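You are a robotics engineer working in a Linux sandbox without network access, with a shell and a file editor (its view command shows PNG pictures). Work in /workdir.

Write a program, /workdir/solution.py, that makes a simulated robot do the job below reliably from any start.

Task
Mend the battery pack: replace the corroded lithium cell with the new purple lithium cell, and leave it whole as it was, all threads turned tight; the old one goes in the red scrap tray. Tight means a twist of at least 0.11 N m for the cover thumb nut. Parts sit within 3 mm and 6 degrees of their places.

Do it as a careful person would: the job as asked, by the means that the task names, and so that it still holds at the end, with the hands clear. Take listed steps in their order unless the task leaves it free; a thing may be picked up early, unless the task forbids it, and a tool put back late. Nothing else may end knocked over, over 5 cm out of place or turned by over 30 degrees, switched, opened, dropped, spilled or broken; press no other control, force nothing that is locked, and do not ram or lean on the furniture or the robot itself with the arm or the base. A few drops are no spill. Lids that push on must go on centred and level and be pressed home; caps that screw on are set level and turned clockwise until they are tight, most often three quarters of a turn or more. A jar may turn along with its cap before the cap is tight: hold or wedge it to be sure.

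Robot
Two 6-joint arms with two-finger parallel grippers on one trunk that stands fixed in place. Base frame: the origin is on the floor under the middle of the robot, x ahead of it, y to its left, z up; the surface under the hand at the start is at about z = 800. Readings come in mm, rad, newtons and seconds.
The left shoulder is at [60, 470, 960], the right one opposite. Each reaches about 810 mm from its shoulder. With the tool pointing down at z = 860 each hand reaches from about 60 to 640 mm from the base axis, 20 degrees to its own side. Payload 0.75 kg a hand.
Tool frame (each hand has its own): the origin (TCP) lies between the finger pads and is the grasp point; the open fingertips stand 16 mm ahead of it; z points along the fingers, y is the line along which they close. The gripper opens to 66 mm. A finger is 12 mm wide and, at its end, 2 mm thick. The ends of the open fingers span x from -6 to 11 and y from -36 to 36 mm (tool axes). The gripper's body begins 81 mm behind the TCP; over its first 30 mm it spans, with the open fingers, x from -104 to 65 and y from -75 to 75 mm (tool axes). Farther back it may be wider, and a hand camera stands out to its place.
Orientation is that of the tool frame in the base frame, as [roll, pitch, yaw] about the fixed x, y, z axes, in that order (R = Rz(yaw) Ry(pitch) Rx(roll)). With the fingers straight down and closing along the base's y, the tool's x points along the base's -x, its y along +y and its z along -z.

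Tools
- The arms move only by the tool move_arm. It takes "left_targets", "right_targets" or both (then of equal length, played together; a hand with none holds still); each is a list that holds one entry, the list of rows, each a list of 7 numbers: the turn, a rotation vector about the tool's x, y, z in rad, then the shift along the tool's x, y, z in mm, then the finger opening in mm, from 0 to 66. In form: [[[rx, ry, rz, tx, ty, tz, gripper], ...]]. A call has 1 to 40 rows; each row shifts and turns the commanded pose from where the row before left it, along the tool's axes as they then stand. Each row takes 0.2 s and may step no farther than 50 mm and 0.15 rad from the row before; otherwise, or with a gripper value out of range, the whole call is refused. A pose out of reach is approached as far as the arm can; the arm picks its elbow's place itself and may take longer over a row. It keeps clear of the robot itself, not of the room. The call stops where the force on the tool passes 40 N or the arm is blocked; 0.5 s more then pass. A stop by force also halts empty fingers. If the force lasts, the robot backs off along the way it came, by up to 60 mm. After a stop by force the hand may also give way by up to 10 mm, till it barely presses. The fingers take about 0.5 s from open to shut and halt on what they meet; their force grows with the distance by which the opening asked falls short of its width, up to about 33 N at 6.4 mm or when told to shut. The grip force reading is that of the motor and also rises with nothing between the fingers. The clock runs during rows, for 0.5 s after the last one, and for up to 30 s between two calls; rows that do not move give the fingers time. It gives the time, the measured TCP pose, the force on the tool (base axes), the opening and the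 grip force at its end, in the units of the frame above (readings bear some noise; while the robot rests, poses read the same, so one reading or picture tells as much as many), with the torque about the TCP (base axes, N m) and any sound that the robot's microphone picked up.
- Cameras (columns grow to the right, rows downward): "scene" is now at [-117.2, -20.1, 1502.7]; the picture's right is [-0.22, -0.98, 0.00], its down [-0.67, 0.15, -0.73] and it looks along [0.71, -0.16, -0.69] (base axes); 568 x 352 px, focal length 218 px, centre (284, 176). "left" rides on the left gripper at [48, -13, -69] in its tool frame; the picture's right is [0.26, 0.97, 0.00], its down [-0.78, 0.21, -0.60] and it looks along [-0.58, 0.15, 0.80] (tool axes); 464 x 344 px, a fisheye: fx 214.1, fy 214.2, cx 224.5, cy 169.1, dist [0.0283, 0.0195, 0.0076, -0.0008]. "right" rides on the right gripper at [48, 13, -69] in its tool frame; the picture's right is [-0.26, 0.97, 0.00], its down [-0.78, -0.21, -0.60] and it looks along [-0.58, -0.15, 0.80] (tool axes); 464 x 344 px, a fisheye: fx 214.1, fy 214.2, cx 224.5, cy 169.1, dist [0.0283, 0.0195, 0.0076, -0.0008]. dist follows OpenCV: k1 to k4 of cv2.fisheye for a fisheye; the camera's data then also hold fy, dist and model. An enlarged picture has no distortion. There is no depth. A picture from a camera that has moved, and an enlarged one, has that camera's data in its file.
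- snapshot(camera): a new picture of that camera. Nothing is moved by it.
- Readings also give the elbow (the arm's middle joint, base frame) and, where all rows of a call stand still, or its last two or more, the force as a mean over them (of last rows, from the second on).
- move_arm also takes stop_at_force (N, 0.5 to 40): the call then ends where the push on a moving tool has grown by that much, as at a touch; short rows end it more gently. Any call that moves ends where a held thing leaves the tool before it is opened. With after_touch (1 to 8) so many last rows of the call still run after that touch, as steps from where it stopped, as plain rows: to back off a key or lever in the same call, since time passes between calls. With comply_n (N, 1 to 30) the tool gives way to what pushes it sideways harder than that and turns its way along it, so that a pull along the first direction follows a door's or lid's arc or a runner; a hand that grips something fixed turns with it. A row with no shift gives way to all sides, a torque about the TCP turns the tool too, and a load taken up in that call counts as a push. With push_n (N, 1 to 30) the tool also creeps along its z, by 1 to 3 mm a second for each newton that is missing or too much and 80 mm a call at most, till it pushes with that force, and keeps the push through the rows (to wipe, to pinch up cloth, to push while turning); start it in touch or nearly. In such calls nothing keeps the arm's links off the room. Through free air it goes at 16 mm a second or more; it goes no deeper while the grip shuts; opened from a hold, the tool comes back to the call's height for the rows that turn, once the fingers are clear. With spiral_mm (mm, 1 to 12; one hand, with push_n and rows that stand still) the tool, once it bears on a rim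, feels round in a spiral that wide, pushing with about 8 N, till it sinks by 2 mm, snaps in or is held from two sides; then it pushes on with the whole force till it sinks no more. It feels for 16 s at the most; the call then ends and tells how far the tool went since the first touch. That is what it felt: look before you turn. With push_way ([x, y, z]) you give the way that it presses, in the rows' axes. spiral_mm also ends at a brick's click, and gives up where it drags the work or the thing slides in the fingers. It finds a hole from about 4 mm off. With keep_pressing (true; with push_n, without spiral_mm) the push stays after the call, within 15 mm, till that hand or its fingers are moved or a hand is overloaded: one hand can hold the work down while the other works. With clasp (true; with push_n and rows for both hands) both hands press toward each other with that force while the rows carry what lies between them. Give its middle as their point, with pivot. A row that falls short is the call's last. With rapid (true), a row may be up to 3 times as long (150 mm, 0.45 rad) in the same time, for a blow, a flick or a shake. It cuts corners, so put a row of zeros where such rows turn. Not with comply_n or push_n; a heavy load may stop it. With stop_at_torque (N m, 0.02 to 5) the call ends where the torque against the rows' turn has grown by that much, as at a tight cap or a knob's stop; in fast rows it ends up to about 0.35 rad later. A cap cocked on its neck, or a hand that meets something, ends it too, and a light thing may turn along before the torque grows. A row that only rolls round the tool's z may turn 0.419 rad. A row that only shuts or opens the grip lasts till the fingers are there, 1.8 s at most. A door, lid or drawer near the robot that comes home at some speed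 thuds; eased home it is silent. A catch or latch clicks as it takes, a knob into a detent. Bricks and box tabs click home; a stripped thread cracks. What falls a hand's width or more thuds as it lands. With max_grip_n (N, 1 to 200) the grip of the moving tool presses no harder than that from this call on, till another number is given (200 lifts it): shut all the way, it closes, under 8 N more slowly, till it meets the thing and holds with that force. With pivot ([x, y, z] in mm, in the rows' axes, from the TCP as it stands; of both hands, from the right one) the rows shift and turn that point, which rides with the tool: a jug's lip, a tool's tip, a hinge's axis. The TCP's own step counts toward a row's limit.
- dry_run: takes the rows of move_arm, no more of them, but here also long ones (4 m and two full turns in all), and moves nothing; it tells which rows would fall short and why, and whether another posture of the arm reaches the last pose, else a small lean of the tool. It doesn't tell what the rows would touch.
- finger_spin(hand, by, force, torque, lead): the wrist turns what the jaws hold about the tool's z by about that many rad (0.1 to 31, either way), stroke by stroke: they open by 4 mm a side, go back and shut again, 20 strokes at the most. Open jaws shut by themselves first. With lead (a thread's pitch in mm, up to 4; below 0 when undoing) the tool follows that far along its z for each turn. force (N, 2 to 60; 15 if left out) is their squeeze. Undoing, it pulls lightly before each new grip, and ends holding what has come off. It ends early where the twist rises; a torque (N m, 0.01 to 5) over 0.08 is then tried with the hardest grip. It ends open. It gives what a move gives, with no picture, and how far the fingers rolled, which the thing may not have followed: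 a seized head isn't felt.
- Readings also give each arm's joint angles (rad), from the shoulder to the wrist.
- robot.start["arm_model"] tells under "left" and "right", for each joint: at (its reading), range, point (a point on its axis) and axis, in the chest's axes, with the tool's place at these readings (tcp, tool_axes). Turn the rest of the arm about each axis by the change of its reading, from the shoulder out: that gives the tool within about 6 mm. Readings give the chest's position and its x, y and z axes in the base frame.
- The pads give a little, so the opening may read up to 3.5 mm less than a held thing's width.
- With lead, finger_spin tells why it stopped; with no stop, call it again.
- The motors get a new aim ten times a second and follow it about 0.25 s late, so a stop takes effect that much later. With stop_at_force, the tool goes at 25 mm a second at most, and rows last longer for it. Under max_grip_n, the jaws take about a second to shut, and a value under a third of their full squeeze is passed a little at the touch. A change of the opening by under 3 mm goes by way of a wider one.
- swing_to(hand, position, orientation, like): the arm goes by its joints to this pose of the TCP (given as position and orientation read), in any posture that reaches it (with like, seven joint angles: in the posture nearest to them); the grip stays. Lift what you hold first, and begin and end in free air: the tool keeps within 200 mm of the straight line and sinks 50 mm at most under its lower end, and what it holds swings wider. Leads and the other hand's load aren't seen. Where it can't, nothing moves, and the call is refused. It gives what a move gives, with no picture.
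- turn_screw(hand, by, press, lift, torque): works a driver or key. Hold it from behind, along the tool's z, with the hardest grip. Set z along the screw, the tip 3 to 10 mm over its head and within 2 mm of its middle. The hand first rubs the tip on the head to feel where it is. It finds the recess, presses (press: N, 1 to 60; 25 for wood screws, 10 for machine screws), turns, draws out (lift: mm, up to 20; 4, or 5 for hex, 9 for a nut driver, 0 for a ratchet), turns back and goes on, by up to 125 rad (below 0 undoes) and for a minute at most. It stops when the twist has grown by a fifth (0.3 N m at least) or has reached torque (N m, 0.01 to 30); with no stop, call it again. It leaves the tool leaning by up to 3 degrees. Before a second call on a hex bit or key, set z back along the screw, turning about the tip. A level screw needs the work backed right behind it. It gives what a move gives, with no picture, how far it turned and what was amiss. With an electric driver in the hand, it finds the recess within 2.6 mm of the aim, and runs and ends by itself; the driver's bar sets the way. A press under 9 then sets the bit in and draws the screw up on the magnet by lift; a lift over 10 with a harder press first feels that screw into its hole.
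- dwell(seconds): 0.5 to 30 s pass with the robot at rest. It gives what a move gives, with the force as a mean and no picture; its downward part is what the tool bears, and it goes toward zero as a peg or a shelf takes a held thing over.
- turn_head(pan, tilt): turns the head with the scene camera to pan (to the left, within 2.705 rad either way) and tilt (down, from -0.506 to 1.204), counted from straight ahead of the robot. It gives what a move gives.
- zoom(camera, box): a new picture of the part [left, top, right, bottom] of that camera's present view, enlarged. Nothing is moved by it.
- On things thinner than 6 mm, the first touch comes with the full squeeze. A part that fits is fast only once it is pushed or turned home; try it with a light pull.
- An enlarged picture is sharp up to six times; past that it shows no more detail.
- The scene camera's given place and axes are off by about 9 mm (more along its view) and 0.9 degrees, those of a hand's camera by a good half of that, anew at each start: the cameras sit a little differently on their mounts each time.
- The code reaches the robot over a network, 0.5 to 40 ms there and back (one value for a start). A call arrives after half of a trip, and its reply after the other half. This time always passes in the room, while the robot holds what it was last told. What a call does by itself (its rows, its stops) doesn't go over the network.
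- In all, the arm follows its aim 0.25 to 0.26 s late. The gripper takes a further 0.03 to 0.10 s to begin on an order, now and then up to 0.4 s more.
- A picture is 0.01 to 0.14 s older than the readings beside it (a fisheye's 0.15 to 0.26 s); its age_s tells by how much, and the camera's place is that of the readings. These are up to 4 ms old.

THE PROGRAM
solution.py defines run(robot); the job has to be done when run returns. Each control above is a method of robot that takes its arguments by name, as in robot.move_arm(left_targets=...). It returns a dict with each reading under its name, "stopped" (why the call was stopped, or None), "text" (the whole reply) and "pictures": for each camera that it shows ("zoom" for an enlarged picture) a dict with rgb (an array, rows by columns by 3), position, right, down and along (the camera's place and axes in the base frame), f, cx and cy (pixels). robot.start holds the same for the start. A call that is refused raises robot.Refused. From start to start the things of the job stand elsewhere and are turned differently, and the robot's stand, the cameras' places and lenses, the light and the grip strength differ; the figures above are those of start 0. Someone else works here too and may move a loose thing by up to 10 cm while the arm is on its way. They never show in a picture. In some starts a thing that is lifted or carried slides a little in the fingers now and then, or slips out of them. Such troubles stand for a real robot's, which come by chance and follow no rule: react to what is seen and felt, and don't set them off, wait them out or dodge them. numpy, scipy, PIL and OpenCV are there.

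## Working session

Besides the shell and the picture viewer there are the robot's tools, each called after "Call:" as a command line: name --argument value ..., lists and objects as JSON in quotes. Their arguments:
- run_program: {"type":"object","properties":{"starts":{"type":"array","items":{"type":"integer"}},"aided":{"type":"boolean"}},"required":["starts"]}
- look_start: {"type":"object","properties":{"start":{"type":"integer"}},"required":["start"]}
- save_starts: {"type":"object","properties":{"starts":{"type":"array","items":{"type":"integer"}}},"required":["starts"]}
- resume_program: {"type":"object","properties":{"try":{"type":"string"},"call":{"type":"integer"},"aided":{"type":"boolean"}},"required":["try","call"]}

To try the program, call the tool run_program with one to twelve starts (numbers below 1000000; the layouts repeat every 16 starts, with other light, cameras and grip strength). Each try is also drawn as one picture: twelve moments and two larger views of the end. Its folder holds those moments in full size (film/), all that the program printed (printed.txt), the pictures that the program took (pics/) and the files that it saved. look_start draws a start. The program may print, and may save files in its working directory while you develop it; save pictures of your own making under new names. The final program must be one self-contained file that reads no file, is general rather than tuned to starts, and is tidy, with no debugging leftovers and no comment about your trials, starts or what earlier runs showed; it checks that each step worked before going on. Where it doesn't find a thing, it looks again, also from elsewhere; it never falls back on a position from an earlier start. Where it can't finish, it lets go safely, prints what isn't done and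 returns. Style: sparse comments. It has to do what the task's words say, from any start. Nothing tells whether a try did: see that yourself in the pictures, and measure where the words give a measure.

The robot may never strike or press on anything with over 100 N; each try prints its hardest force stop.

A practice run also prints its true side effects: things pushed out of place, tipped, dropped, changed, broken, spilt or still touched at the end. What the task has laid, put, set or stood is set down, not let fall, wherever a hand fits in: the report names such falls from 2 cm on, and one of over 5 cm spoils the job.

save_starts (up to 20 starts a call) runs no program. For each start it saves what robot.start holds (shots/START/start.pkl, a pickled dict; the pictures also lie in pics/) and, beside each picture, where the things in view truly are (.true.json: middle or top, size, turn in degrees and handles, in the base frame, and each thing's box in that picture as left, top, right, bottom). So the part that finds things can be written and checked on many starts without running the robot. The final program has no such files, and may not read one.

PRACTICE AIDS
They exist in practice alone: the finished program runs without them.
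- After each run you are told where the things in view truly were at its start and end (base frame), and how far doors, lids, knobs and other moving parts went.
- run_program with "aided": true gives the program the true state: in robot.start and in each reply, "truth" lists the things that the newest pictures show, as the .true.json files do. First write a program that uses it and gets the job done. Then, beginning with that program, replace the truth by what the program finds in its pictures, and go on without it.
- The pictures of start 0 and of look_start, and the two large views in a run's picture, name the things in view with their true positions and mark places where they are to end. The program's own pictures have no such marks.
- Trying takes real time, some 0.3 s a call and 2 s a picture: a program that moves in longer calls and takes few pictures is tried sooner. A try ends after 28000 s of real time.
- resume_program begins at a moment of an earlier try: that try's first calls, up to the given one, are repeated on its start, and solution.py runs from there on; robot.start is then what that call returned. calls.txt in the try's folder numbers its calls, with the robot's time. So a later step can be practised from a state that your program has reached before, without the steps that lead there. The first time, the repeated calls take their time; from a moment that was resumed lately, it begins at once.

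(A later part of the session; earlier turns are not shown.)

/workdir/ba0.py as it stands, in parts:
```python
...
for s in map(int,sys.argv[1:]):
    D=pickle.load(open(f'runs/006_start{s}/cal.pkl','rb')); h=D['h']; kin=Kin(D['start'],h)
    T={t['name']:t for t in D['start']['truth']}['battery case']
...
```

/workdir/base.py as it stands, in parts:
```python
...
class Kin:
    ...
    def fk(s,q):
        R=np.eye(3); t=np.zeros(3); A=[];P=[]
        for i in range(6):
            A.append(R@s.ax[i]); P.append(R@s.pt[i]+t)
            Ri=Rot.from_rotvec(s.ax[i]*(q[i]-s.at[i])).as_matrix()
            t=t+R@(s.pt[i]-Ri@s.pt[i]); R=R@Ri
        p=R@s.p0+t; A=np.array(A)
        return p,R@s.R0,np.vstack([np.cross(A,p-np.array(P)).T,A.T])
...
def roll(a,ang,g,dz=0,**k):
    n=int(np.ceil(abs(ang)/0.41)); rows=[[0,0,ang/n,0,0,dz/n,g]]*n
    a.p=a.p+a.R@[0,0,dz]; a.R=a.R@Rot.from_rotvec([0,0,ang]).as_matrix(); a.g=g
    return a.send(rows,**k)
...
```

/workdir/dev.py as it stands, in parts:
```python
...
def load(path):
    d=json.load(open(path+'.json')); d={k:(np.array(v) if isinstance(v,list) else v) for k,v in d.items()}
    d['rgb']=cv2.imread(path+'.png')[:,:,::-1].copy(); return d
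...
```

View /workdir/pics/a.png

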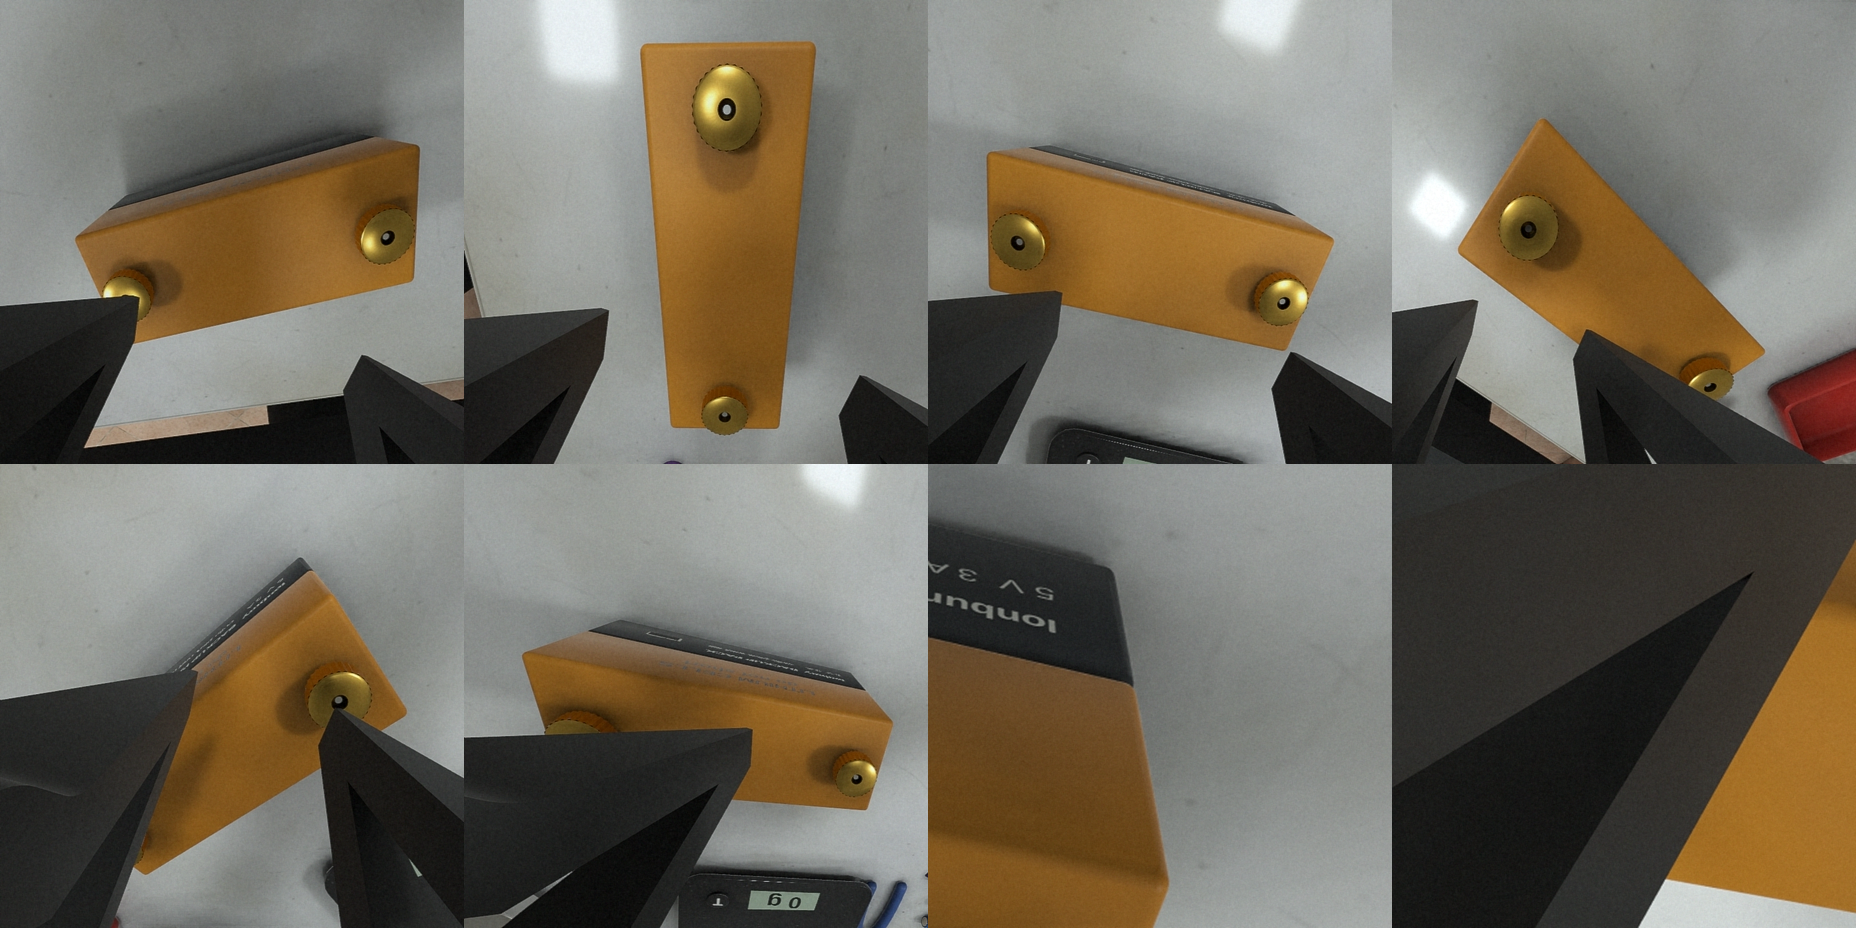

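```bash
mkdir -p /workdir/src; cd /workdir; cat > src/a_core.py <<'E'
"""Replace the corroded cell of the battery pack."""
import cv2
import numpy as np
from scipy.ndimage import map_coordinates
from scipy.optimize import least_squares
from scipy.spatial.transform import Rotation

UP = np.array([0.0, 0.0, 1.0])
JOINTS = [0, 1, 3, 4, 5, 6]


# ---------------------------------------------------------------- geometry

def rot(vector):
    return cv2.Rodrigues(np.asarray(vector, float))[0]


def rotvec(matrix):
    return Rotation.from_matrix(matrix).as_rotvec()


def yawed(angle):
    return rot([0, 0, angle])


def unit(v):
    return v / (np.linalg.norm(v, axis=-1, keepdims=True) + 1e-12)


def wrap(angle, period=2 * np.pi):
    return (angle + period / 2) % period - period / 2


def at(xy, z):
    return np.array([xy[0], xy[1], z], float)


def gap(a, b):
    return float(np.hypot(a[0] - b[0], a[1] - b[1]))


def heading(angle):
    return np.array([np.cos(angle), np.sin(angle), 0.0])


def fingers_down(yaw):
    """Tool axes with the fingers straight down; the camera trails behind heading(yaw)."""
    return yawed(yaw) @ np.diag([-1.0, 1.0, -1.0])


class Pose:
    def __init__(self, p=(0, 0, 0), R=None):
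        self.p = np.array(p, float)
        self.R = np.eye(3) if R is None else np.array(R, float)

    def __call__(self, points):
        return np.asarray(points, float) @ self.R.T + self.p

    def __mul__(self, other):
        return Pose(self(other.p), self.R @ other.R)

    def inv(self):
        return Pose(-self.p @ self.R, self.R.T)

    def moved(self, shift=(0, 0, 0), turn=(0, 0, 0)):
        return Pose(self.p + shift, rot(turn) @ self.R)

    @property
    def yaw(self):
        return float(np.arctan2(self.R[1, 0], self.R[0, 0]))

    @property
    def tilt(self):
        return float(np.arccos(np.clip(self.R[2, 2], -1, 1)))


class Chain:
    """Kinematics of one arm."""

    def __init__(self, start, hand):
        model = start['arm_model'][hand]
        chest = Pose(start['chest position'], np.array(start['chest axes']).T)
        self.zero = np.array(model['at'])[JOINTS]
        self.range = np.array(model['range'])[JOINTS]
        self.points = chest(np.array(model['point'])[JOINTS])
        self.axes = unit(np.array(model['axis'])[JOINTS] @ chest.R.T)
        self.tool = chest * Pose(model['tcp'], rot(rotvec(np.array(model['tool_axes']).T)))
        self.shoulder = self.points[1]

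    def forward(self, q):
        link, axes, points = Pose(), [], []
        for point, axis, angle in zip(self.points, self.axes, q - self.zero):
            axes.append(link.R @ axis)
            points.append(link(point))
            turn = rot(axis * angle)
            link = link * Pose(point - turn @ point, turn)
        tool, axes = link * self.tool, np.array(axes)
        return tool, np.vstack([np.cross(axes, tool.p - np.array(points)).T, axes.T])

    def inverse(self, pose, q):
        """Joint angles for the pose, followed up from q; None where there are none."""
        for _ in range(60):
            tool, jac = self.forward(q)
            error = np.r_[(pose.p - tool.p) / 300, rotvec(pose.R @ tool.R.T)]
            if np.abs(error).max() < 1e-5:
                return q
            jac[:3] /= 300
            step = np.linalg.solve(jac.T @ jac + 1e-5 * np.eye(6), jac.T @ error)
            q = q + step * min(1.0, 0.3 / np.abs(step).max())
            q[2] = max(q[2], 0.22)
        return None
E
cat > src/b_vision.py <<'E'


# ---------------------------------------------------------------- pictures

class View:
    """A picture with its lens; 'eye' is the camera's pose in the base frame."""

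    def __init__(self, picture):
        self.rgb = np.asarray(picture['rgb'], np.float32)
        self.focal = np.array([picture['f'], picture.get('fy', picture['f'])], float)
        self.centre = np.array([picture['cx'], picture['cy']], float) - 0.5
        self.dist = picture['dist'] if picture.get('model') == 'fisheye' else None
        axes = np.array([picture[k] for k in ('right', 'down', 'along')], float).T
        self.given = Pose(picture['position'], rot(rotvec(axes)))
        self.eye = self.given
        self.hidden = None
        self.layers = {}

    def lens(self, local):
        x, y, z = np.moveaxis(local, -1, 0)
        if self.dist is None:
            scale = 1 / np.maximum(z, 1.0)
        else:
            radius = np.hypot(x, y) + 1e-9
            angle = np.arctan2(radius, z)
            scale = angle * np.polyval([*self.dist[::-1], 1], angle ** 2) / radius
        return self.centre + self.focal * np.stack([x * scale, y * scale], -1)

    def pixels(self, points):
        return self.lens((points - self.eye.p) @ self.eye.R)

    def rays(self, pixels):
        xy = (np.asarray(pixels, float) - self.centre) / self.focal
        if self.dist is None:
            depth = np.ones(xy.shape[:-1])
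        else:
            radius = np.linalg.norm(xy, axis=-1) + 1e-9
            angle = radius.copy()
            for _ in range(8):
                angle = radius / np.polyval([*self.dist[::-1], 1], angle ** 2)
            depth = radius / np.tan(angle)
        return unit(np.concatenate([xy, depth[..., None]], -1)) @ self.eye.R.T

    def on_plane(self, pixels, z):
        rays = self.rays(pixels)
        return self.eye.p + rays * ((z - self.eye.p[2]) / np.minimum(rays[..., 2:], -1e-3))

    def inside(self, pixels, margin=1):
        size = np.array(self.rgb.shape[1::-1])
        return ((pixels >= margin) & (pixels <= size - 1 - margin)).all(-1)

    def shows(self, pixels):
        seen = self.inside(pixels)
        return seen if self.hidden is None else seen & (sample(self.hidden, pixels, 0) == 0)

    def layer(self, name):
        if name not in self.layers:
            smooth = cv2.GaussianBlur(self.rgb, (0, 0), 0.7)
            self.layers[name] = LAYERS[name](*np.moveaxis(smooth, -1, 0)).astype(np.float32)
        return self.layers[name]


LAYERS = {
    'orange': lambda r, g, b: r - b,
    'dark': lambda r, g, b: -r,
    'hole': lambda r, g, b: b - (r + g) / 2,
}


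def sample(image, pixels, order=1):
    return map_coordinates(image, [pixels[..., 1], pixels[..., 0]], order=order, mode='nearest')


def outline(view, eye, corners, spacing=6.0):
    """Points on the outline of a convex body seen from 'eye' (in the body's frame).

    Gives the corner numbers and the weight that each point is mixed from, and its outward normal."""
    local = (corners - eye.p) @ eye.R
    towards = unit(unit(local).mean(0))
    side = unit(np.cross([0, 1, 0.01], towards))
    flat = local @ np.array([side, np.cross(towards, side)]).T / np.maximum(local @ towards, 1e-3)[:, None]
    first = cv2.convexHull((flat * 1000).astype(np.float32), returnPoints=False).ravel()
    second = np.roll(first, -1)
    seen = view.lens(local)
    ends = np.cumsum(np.minimum(np.linalg.norm(seen[second] - seen[first], axis=1), 1500))
    marks = np.arange(0.5, max(12, ends[-1] // spacing)) * ends[-1] / max(12, ends[-1] // spacing)
    edge = np.searchsorted(ends, marks)
    starts = np.r_[0, ends[:-1]]
    weight = ((marks - starts[edge]) / (ends - starts + 1e-9)[edge])[:, None]
    i, j = first[edge], second[edge]
    mixed = local[i] + (local[j] - local[i]) * weight
    pixels = view.lens(mixed)
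    along = unit(view.lens(mixed + unit(local[j] - local[i]) * 0.1) - pixels)
    return i, j, weight, pixels, np.stack([along[:, 1], -along[:, 0]], -1)


def find_edges(view, layer, pixels, normals, reach, contrast):
    """Along each normal, the place where the layer falls most steeply."""
    steps = np.arange(-reach - 2, reach + 2.01, 0.5)
    values = sample(view.layer(layer), pixels[:, None] + steps[None, :, None] * normals[:, None])
    fall = values[:, :-8] - values[:, 8:]
    best = fall.argmax(1)
    rows = np.arange(len(best))[:, None]
    window = best[:, None] + np.arange(8)
    slope = np.maximum(values[rows, window] - values[rows, window + 1], 0) ** 2
    shift = (slope * (steps[window] + 0.25)).sum(1) / (slope.sum(1) + 1e-9)
    found = pixels + shift[:, None] * normals
    return found, (fall.max(1) > contrast) & view.shows(found)
E
cat > geo.py <<'E'
import pickle,sys
exec(open('src/a_core.py').read()+open('src/b_vision.py').read())
np.set_printoptions(precision=2, suppress=True, linewidth=200)
G0=dict(L=122,W=46,rad=2.5,zb=42,zt=89,bL=122,bW=46,brad=2,bz=0,hole=2.3,sp=47,hz=100,fx=6,fx2=6,fz=16,fy=0,ft=2,a=.2,b=.2,c=.2,d=.5,px=0)
SG=dict(L=.02,W=1,rad=2,zb=1,zt=.02,bL=1,bW=1,brad=1,bz=.5,hole=1,sp=.5,hz=1,fx=1,fx2=1,fz=.02,fy=1,ft=1,a=.3,b=.3,c=.3,d=.3,px=.3)
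def rbox(L,W,z0,z1,r,top=True):
    out=[]
    for sx,sy in ((1,1),(-1,1),(-1,-1),(1,-1)):
        c=np.array([sx*(L/2-r),sy*(W/2-r),0])
        for a in np.linspace(0,np.pi/2,4):
            d=np.array([sx*np.cos(a),sy*np.sin(a),0])
            out.append(c+d*r+[0,0,z0])
            for e in (np.linspace(0,np.pi/2,5)[:-1] if top else [0]): out.append(c+d*r*np.cos(e)+[0,0,z1-r*top+r*np.sin(e)])
        if top: out.append(c+[0,0,z1])
    return np.array(out)
def ring(x,y,z,r,n=32):
    a=np.arange(n)*2*np.pi/n; return np.c_[x+r*np.cos(a),y+r*np.sin(a),np.full(n,z)]
def finger(g,s,op,Ln=30):
    y=op/2+g['fy']; z=g['fz']
    v=[[g['fx'],y,z],[-g['fx2'],y,z],[g['fx'],y+g['ft'],z],[-g['fx2'],y+g['ft'],z],[g['fx']+g['a']*Ln,y,z-Ln],[-g['fx2']-g['b']*Ln,y,z-Ln],[g['fx']+g['c']*Ln,y+g['ft']+g['d']*Ln,z-Ln],[-g['fx2']-g['c']*Ln,y+g['ft']+g['d']*Ln,z-Ln]]
    return np.array(v)*[1,s,1]
def parts(g,op):
    return dict(cover=(rbox(g['L'],g['W'],g['zb'],g['zt'],g['rad']),'orange',30),base=(rbox(g['bL'],g['bW'],g['bz'],g['zb'],g['brad'],False),'dark',15),
      h1=(ring(g['sp'],0,g['hz'],g['hole']),'hole',20),h2=(ring(-g['sp'],0,g['hz'],g['hole']),'hole',20),f1=(finger(g,1,op),'dark',30),f2=(finger(g,-1,op),'dark',30))
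class DS:
    def __init__(s,path):
        D=pickle.load(open(path,'rb')); h=s.h=D['h']; s.ch=Chain(D['start'],h)
        T={t['name']:t for t in D['start']['truth']}['battery case']
        s.case=Pose(at(T['centre'],800),yawed(np.radians(T['yaw']))); s.V=[]
        for d in D['data']:
            if d['tag']=='corner': continue
            v=View(d['z']); r=d['r']
            v.tool=Pose(r[h+'_position'],Rotation.from_euler('xyz',r[h+'_orientation']).as_matrix()); v.q=np.array(r[h+'_joint angles'])[JOINTS]; v.op=r[h+'_opening']
            v.mount=v.tool.inv()*v.given; v.fk=s.ch.forward(v.q)[0]; v.tag=d['tag']; s.V.append(v)
        s.mount=Pose(np.mean([v.mount.p for v in s.V],0),Rotation.from_matrix([v.mount.R for v in s.V]).mean().as_matrix())
        s.x=np.zeros(18)
    def poses(s,v,x,e=np.zeros(6)):
        tool=(s.ch.forward(v.q+x[:6])[0]*v.fk.inv()*v.given*s.mount.inv()).moved(e[3:],e[:3])
        m=s.mount.moved(x[9:12],x[6:9])
        case=s.case.moved(x[12:15],[0,0,x[15]])
        return case.inv()*tool*m, m
    def match(s,v,g,reach,names):
        eye,m=s.poses(v,s.x); P=parts(g,v.op); out={}
        hid=np.zeros(v.rgb.shape[:2],np.uint8)
        for sg in (1,-1):
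            px=v.lens(m.inv()(finger(g,sg,v.op,55))); cv2.fillConvexPoly(hid,cv2.convexHull(px.astype(np.int32)),1)
        hid=cv2.dilate(hid,np.ones((9,9),np.uint8))
        for k in names:
            C,layer,con=P[k]; isf=k[0]=='f'; v.hidden=None if isf else hid
            if k=='cover':
                v.hidden=hid.copy()
                for sg in (1,-1): cv2.fillConvexPoly(v.hidden,cv2.convexHull(v.lens(eye.inv()(np.vstack([ring(47*sg,0,z,10) for z in (89,100)]))).astype(np.int32)),1)
            i,j,w,px,n=outline(v,m if isf else eye,C,3 if k[0]=='h' else 6)
            f,ok=find_edges(v,layer,px,n,min(reach,4) if k[0]=='h' else reach,con); X=C[i]+(C[j]-C[i])*w
            if isf: ok&=X[:,2]>-8
            if k=='base': ok&=X[:,2]<38
            ok&=v.shows(px)
            out[k]=(i[ok],j[ok],w[ok],f[ok],n[ok])
        v.M=out
    def res(s,v,x,g,e=np.zeros(6),P=None,split=False):
        eye,m=s.poses(v,x,e); P=P or parts(g,v.op); r={}
        for k,(i,j,w,f,n) in v.M.items():
            C=P[k][0]; X=C[i]+(C[j]-C[i])*w
            r[k]=((v.lens((m if k[0]=='f' else eye).inv()(X))+g['px']-f)*n).sum(1)
        return r if split else np.concatenate(list(r.values()))
SX=np.r_[[.02,.02,.02,.06,.06,.08],[.01]*3,[5]*3,[3,3,3],.01,1,1]
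def draw(ds,g,idx,out):
    ims=[]
    for k in idx:
        v=ds.V[k]; im=v.rgb.astype(np.uint8).copy(); eye,m=ds.poses(v,ds.x)
        for n,(C,_,_) in parts(g,v.op).items():
            for p in outline(v,m if n[0]=='f' else eye,C)[3]: cv2.circle(im,tuple(np.round(p).astype(int)),0,(0,255,255),-1)
        for n,M in v.M.items():
            for p in M[3]: cv2.circle(im,tuple(np.round(p).astype(int)),0,(255,0,255),-1)
        ims.append(im)
    return np.hstack(ims)
if __name__=='__main__':
    g=dict(G0); S=[DS(f'runs/007_start{s}/cal.pkl') for s in (0,12,10,9)]
    for ds in S:
        for reach in (40,25,12,6):
            for v in ds.V: ds.match(v,g,reach,['cover','f1','f2'])
            PP={id(v):parts(g,v.op) for v in ds.V}
            o=least_squares(lambda x:np.r_[np.concatenate([ds.res(v,x,g,P=PP[id(v)]) for v in ds.V]),x/SX*3],ds.x,x_scale=SX,loss='cauchy',f_scale=reach/4,max_nfev=12); ds.x=o.x
        print(np.median(np.abs(o.fun)),np.degrees(ds.x[:9]),ds.x[9:16])
    pickle.dump([d.x for d in S],open('x0.pkl','wb'))
    cv2.imwrite('pics/a.png',np.vstack([draw(ds,g,[0,2,8,14],0) for ds in S[:2]])[:,:,::-1])
E
time python3 geo.py
```

```text
0.7577429659598509 [-0.43 -0.62  0.39  1.33  0.7   2.7   0.33  1.3  -0.06] [-9.34 -0.78  6.38 -2.15 -0.05  2.46  0.  ]
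0.6487098243063809 [-1.2  -0.26  0.33  2.57  1.3  -0.12  0.71  1.08  0.81] [  2.2    3.14 -10.08  -5.77  -0.42   1.6    0.  ]
0.6485042860584753 [-1.38 -2.86  1.28  4.28 -0.2  -0.36 -0.49  1.57  0.04] [-3.03 -2.2  -0.87 -0.52 -1.28 17.29  0.  ]
0.7058316916387917 [ 0.32  0.3  -0.47 -3.19  2.21 -0.15  0.29  0.6   1.17] [ 1.07 -3.88  1.97 -0.48  5.26  0.67  0.01]
real	0m23.726s
user	0m33.765s
sys	0m0.488s
```

View /workdir/pics/a.png

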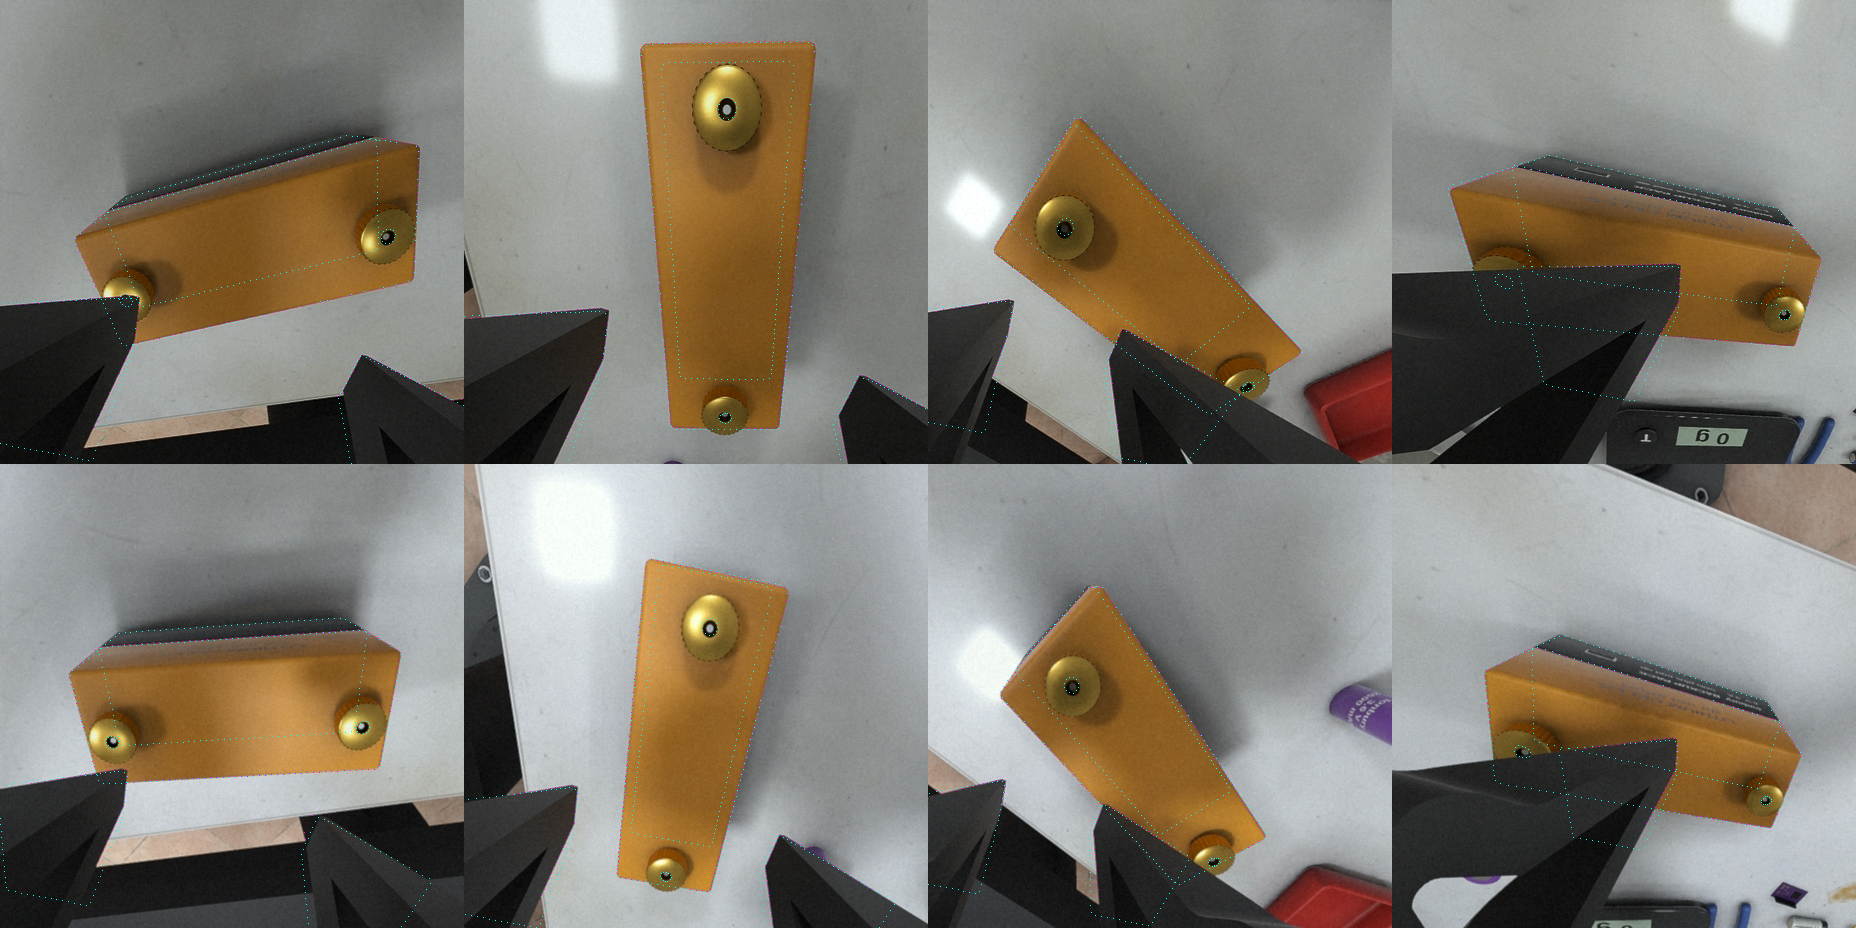

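```bash
cd /workdir; python3 - <<'E'
s=open('geo.py').read()
s=s.replace("""            i,j,w,px,n=outline(v,m if isf""","""            if k=='base':
                v.hidden=hid.copy(); cv2.fillConvexPoly(v.hidden,cv2.convexHull(v.lens(eye.inv()(P['cover'][0])).astype(np.int32)),1); v.hidden=cv2.dilate(v.hidden,np.ones((7,7),np.uint8))
            i,j,w,px,n=outline(v,m if isf""")
open('geo.py','w').write(s)
E
cat > geo2.py <<'E'
from geo import *
g=dict(G0); S=[DS(f'runs/007_start{s}/cal.pkl') for s in (0,12,10,9)]
for ds,x in zip(S,pickle.load(open('x0.pkl','rb'))): ds.x=x
keys=list(g); SE=np.r_[[.001]*3,[.15]*3]
for ds in S:
    for v in ds.V: v.e=np.zeros(6)
_p=DS.poses
for it,reach in enumerate((6,5,4,3,2,2,2,2)):
    nv=sum(len(d.V) for d in S); N=len(keys)+18*len(S)+6*nv; H=np.zeros((N,N)); b=np.zeros(N); vi=0; stats={}
    cache={}
    def PP(k,op):
        if (k,op) not in cache:
            gg=dict(g)
            if k: gg[k]+=SG[k]*1e-3
            cache[k,op]=(gg,parts(gg,op))
        return cache[k,op]
    for si,ds in enumerate(S):
        for v in ds.V:
            ds.poses=lambda v,x,e=None,ds=ds:_p(ds,v,x,v.e if e is None else e)
            ds.match(v,g,reach,['cover','f1','f2','base','h1','h2']); P=PP(None,v.op)[1]
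            r=ds.res(v,ds.x,g,v.e,P)
            for k,rr in ds.res(v,ds.x,g,v.e,P,True).items(): stats.setdefault(k,[]).extend(rr)
            J=[(ds.res(v,ds.x,PP(k,v.op)[0],v.e,PP(k,v.op)[1])-r)/1e-3 for k in keys]
            J+=[(ds.res(v,ds.x+np.eye(18)[k]*SX*1e-3,g,v.e,P)-r)/1e-3 for k in range(18)]
            J+=[(ds.res(v,ds.x,g,v.e+np.eye(6)[k]*SE*1e-2,P)-r)/1e-2 for k in range(6)]
            J=np.array(J).T; w=1/(1+(r/(reach/5))**2)/0.8**2
            idx=np.r_[np.arange(len(keys)),len(keys)+18*si+np.arange(18),len(keys)+18*len(S)+6*vi+np.arange(6)]
            H[np.ix_(idx,idx)]+=J.T@(J*w[:,None]); b[idx]+=J.T@(w*r); vi+=1
    cur=np.r_[[(g[k]-G0[k])/SG[k] for k in keys],np.concatenate([d.x/SX for d in S]),np.concatenate([v.e/SE for d in S for v in d.V])]
    d=-np.linalg.solve(H+np.eye(N),b+cur)
    for i,k in enumerate(keys): g[k]+=d[i]*SG[k]
    vi=0
    for si,ds in enumerate(S):
        ds.x=ds.x+d[len(keys)+18*si:][:18]*SX
        for v in ds.V: v.e=v.e+d[len(keys)+18*len(S)+6*vi:][:6]*SE; vi+=1
    if it in(0,7): print({k:(len(x),round(np.median(np.abs(x)),2)) for k,x in stats.items()})
print({k:round(float(x),2) for k,x in g.items()})
for ds in S:
    print(ds.h,np.degrees(ds.x[:9]),ds.x[9:16]); E=np.array([v.e for v in ds.V]); print('   per-view sd',np.degrees(E[:,:3]).std(0),E[:,3:].std(0))
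    print('   nominal mount',ds.mount.p, np.degrees(rotvec(ds.mount.R)), 'spread',np.std([v.mount.p for v in ds.V],0))
for v in S[2].V: print(v.tag,v.q,np.degrees(v.e[:3]),v.e[3:])
pickle.dump((g,[d.x for d in S]),open('x1.pkl','wb'))
E
time python3 geo2.py
```

```text
{'cover': (8939, np.float64(0.52)), 'f1': (1973, np.float64(1.76)), 'f2': (2413, np.float64(1.52)), 'base': (1244, np.float64(0.69)), 'h1': (764, np.float64(1.09)), 'h2': (918, np.float64(1.02))}
{'cover': (8827, np.float64(0.1)), 'f1': (1603, np.float64(0.14)), 'f2': (2066, np.float64(0.14)), 'base': (1255, np.float64(0.15)), 'h1': (755, np.float64(0.27)), 'h2': (867, np.float64(0.36))}
{'L': 122.0, 'W': 45.89, 'rad': 2.08, 'zb': 43.0, 'zt': 89.0, 'bL': 121.61, 'bW': 45.31, 'brad': 1.24, 'bz': 1.95, 'hole': 2.23, 'sp': 47.07, 'hz': 99.94, 'fx': 8.39, 'fx2': 1.24, 'fz': 16.0, 'fy': 0.1, 'ft': 1.62, 'a': -0.69, 'b': 0.35, 'c': 0.2, 'd': 0.43, 'px': 0.32}
left [-0.55 -0.26  0.16  1.31  0.73  2.18  0.27  0.1  -0.39] [-6.04 -1.09  7.23 -0.84  0.2  -0.08  0.  ]
   per-view sd [0.02 0.03 0.02] [0.11 0.12 0.1 ]
   nominal mount [ 47.48 -12.56 -69.85] [-31.14 -23.99  72.44] spread [1.04 0.96 0.17]
left [-1.44 -0.43  0.58  2.44  0.88 -0.47  0.51  0.11  0.45] [ 4.94  2.38 -8.12 -3.53  0.49 -0.06  0.  ]
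   per-view sd [0.02 0.04 0.02] [0.1  0.09 0.07]
   nominal mount [ 48.01 -12.83 -69.76] [-31.13 -23.98  72.45] spread [0.89 0.85 0.18]
right [-1.61 -0.99  1.11  4.95 -0.79 -0.96 -0.4   0.17  0.19] [ 0.94 -1.78 -0.57 -0.06  0.75  2.    0.  ]
   per-view sd [0.03 0.03 0.02] [0.13 0.13 0.11]
   nominal mount [ 47.67  12.91 -69.17] [-25.68 -33.4  100.84] spread [0.48 0.43 0.13]
left [ 0.51  0.14 -0.47 -2.84  2.12 -0.95  0.12 -0.23  0.4 ] [ 3.16 -4.98  3.74 -3.06  2.89  0.42  0.01]
   per-view sd [0.03 0.03 0.03] [0.14 0.15 0.09]
   nominal mount [ 47.85 -12.87 -69.75] [-31.14 -23.94  72.43] spread [0.67 0.79 0.15]
roll [ 0.74  0.61  0.96 -0.01  1.58  2.69] [ 0.01 -0.01  0.02] [ 0.11 -0.02 -0.19]
roll [ 0.74  0.61  0.96 -0.01  1.58  1.8 ] [-0.03 -0.01 -0.02] [ 0.04 -0.16 -0.07]
roll [ 0.74  0.61  0.96 -0.    1.58  0.91] [0.02 0.03 0.01] [-0.02  0.07  0.06]
roll [ 0.74  0.61  0.96 -0.    1.59  0.01] [-0.   -0.02  0.01] [-0.01 -0.   -0.06]
roll [ 0.74  0.61  0.95 -0.    1.59 -0.9 ] [-0.03  0.01 -0.01] [-0.04 -0.13 -0.1 ]
roll [ 0.74  0.61  0.95 -0.    1.59 -1.79] [-0.01  0.01  0.  ] [-0.07 -0.03 -0.04]
roll [ 0.74  0.61  0.95 -0.    1.58 -2.7 ] [ 0.01  0.05 -0.  ] [-0.14  0.01 -0.06]
roll [ 0.74  0.61  0.96 -0.01  1.58  2.7 ] [-0.01 -0.01  0.03] [-0.01 -0.07  0.02]
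roll [ 0.74  0.61  0.96 -0.01  1.58  1.81] [-0.01 -0.03 -0.01] [ 0.14 -0.09 -0.13]
roll [ 0.74  0.61  0.96 -0.01  1.58  0.9 ] [0.02 0.01 0.01] [ 0.02  0.07 -0.05]
roll [ 0.74  0.61  0.95 -0.01  1.58  0.01] [ 0.01 -0.02  0.  ] [0.06 0.05 0.13]
roll [ 0.74  0.61  0.96 -0.01  1.58 -0.9 ] [-0.    0.01 -0.01] [-0.06 -0.05  0.06]
roll [ 0.74  0.61  0.96 -0.01  1.58 -1.8 ] [ 0.02  0.05 -0.01] [-0.21  0.06  0.01]
roll [ 0.74  0.61  0.96 -0.01  1.58 -2.69] [-0.    0.05  0.  ] [-0.15 -0.06  0.15]
tilt [ 0.84  0.64  0.89 -0.26  1.66 -2.98] [-0.01  0.02 -0.  ] [-0.06 -0.09 -0.09]
tilt [ 0.74  0.62  0.93  0.03  1.6  -3.06] [-0.02 -0.01  0.02] [ 0.06 -0.13 -0.02]
tilt [ 0.84  0.45  1.25 -0.26  1.26 -2.93] [ 0.03 -0.08 -0.01] [0.39 0.14 0.32]
tilt [ 0.81  1.    0.23 -0.2   2.16 -3.05] [ 0.1   0.01 -0.04] [-0.07  0.44  0.07]
real	0m23.029s
user	0m29.189s
sys	0m0.579s
```

```bash
cd /workdir; cat > t.py <<'E'
from geo import *
g,X=pickle.load(open('x1.pkl','rb'))
S=[DS(f'runs/007_start{s}/cal.pkl') for s in (0,12,10,9)]
for ds,x in zip(S,X):
    ds.x=x
    A=np.vstack([np.hstack([v.tool.R,np.eye(3)]) for v in ds.V]); y=np.concatenate([v.given.p-v.tool.p for v in ds.V])
    m=np.linalg.lstsq(A,y,rcond=None)[0]; print(m,(A@m-y).std(), 'fk-read',np.mean([v.fk.p-v.tool.p for v in ds.V],0),np.degrees(np.mean([rotvec(v.given.R@ds.mount.R.T@v.tool.R.T) for v in ds.V],0)))
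ims=[]
for ds,s in ((S[0],0),(S[1],12)):
    D=pickle.load(open(f'runs/006_start{s}/cal.pkl','rb')); row=[]
    for d in [D['data'][k] for k in (1,2,3)]:
        v=View(d['z']); m=ds.mount.moved(ds.x[9:12],ds.x[6:9]); im=cv2.resize(v.rgb,None,fx=2,fy=2,interpolation=cv2.INTER_CUBIC); im=(255*(np.clip(im,0,255)/255)**0.6).astype(np.uint8)
        for sg in (1,-1):
            for k,p in enumerate(v.lens(m.inv()(finger(g,sg,d['r']['left_opening'])))):
                p=tuple(np.round(p*2+0.5).astype(int)); cv2.circle(im,p,2,(255,0,0),-1); cv2.putText(im,str(k),p,0,0.4,(255,255,0))
        row.append(im[330:800,200:800])
    ims.append(np.hstack(row))
cv2.imwrite('pics/a.png',np.vstack(ims)[:,:,::-1])
E
python3 t.py
```

```text
[ 47.77 -12.68 -69.08   1.32   0.55   0.78] 0.15454703891428076 fk-read [ 0.12 -0.22 -0.12] [-0.04  0.01 -0.  ]
[ 47.78 -12.7  -69.12  -1.07  -0.64   0.64] 0.13829244576915073 fk-read [ 0.28 -0.05  0.06] [-0.02  0.05  0.  ]
[ 47.76  12.82 -69.72  -0.06  -0.64  -0.53] 0.13878778203923428 fk-read [-0.04  0.13 -0.15] [-0.08  0.03 -0.  ]
[ 47.78 -12.66 -69.48  -0.36  -0.97   0.26] 0.15981474338097743 fk-read [-0.18 -0.01  0.02] [-0.03  0.14  0.  ]
```

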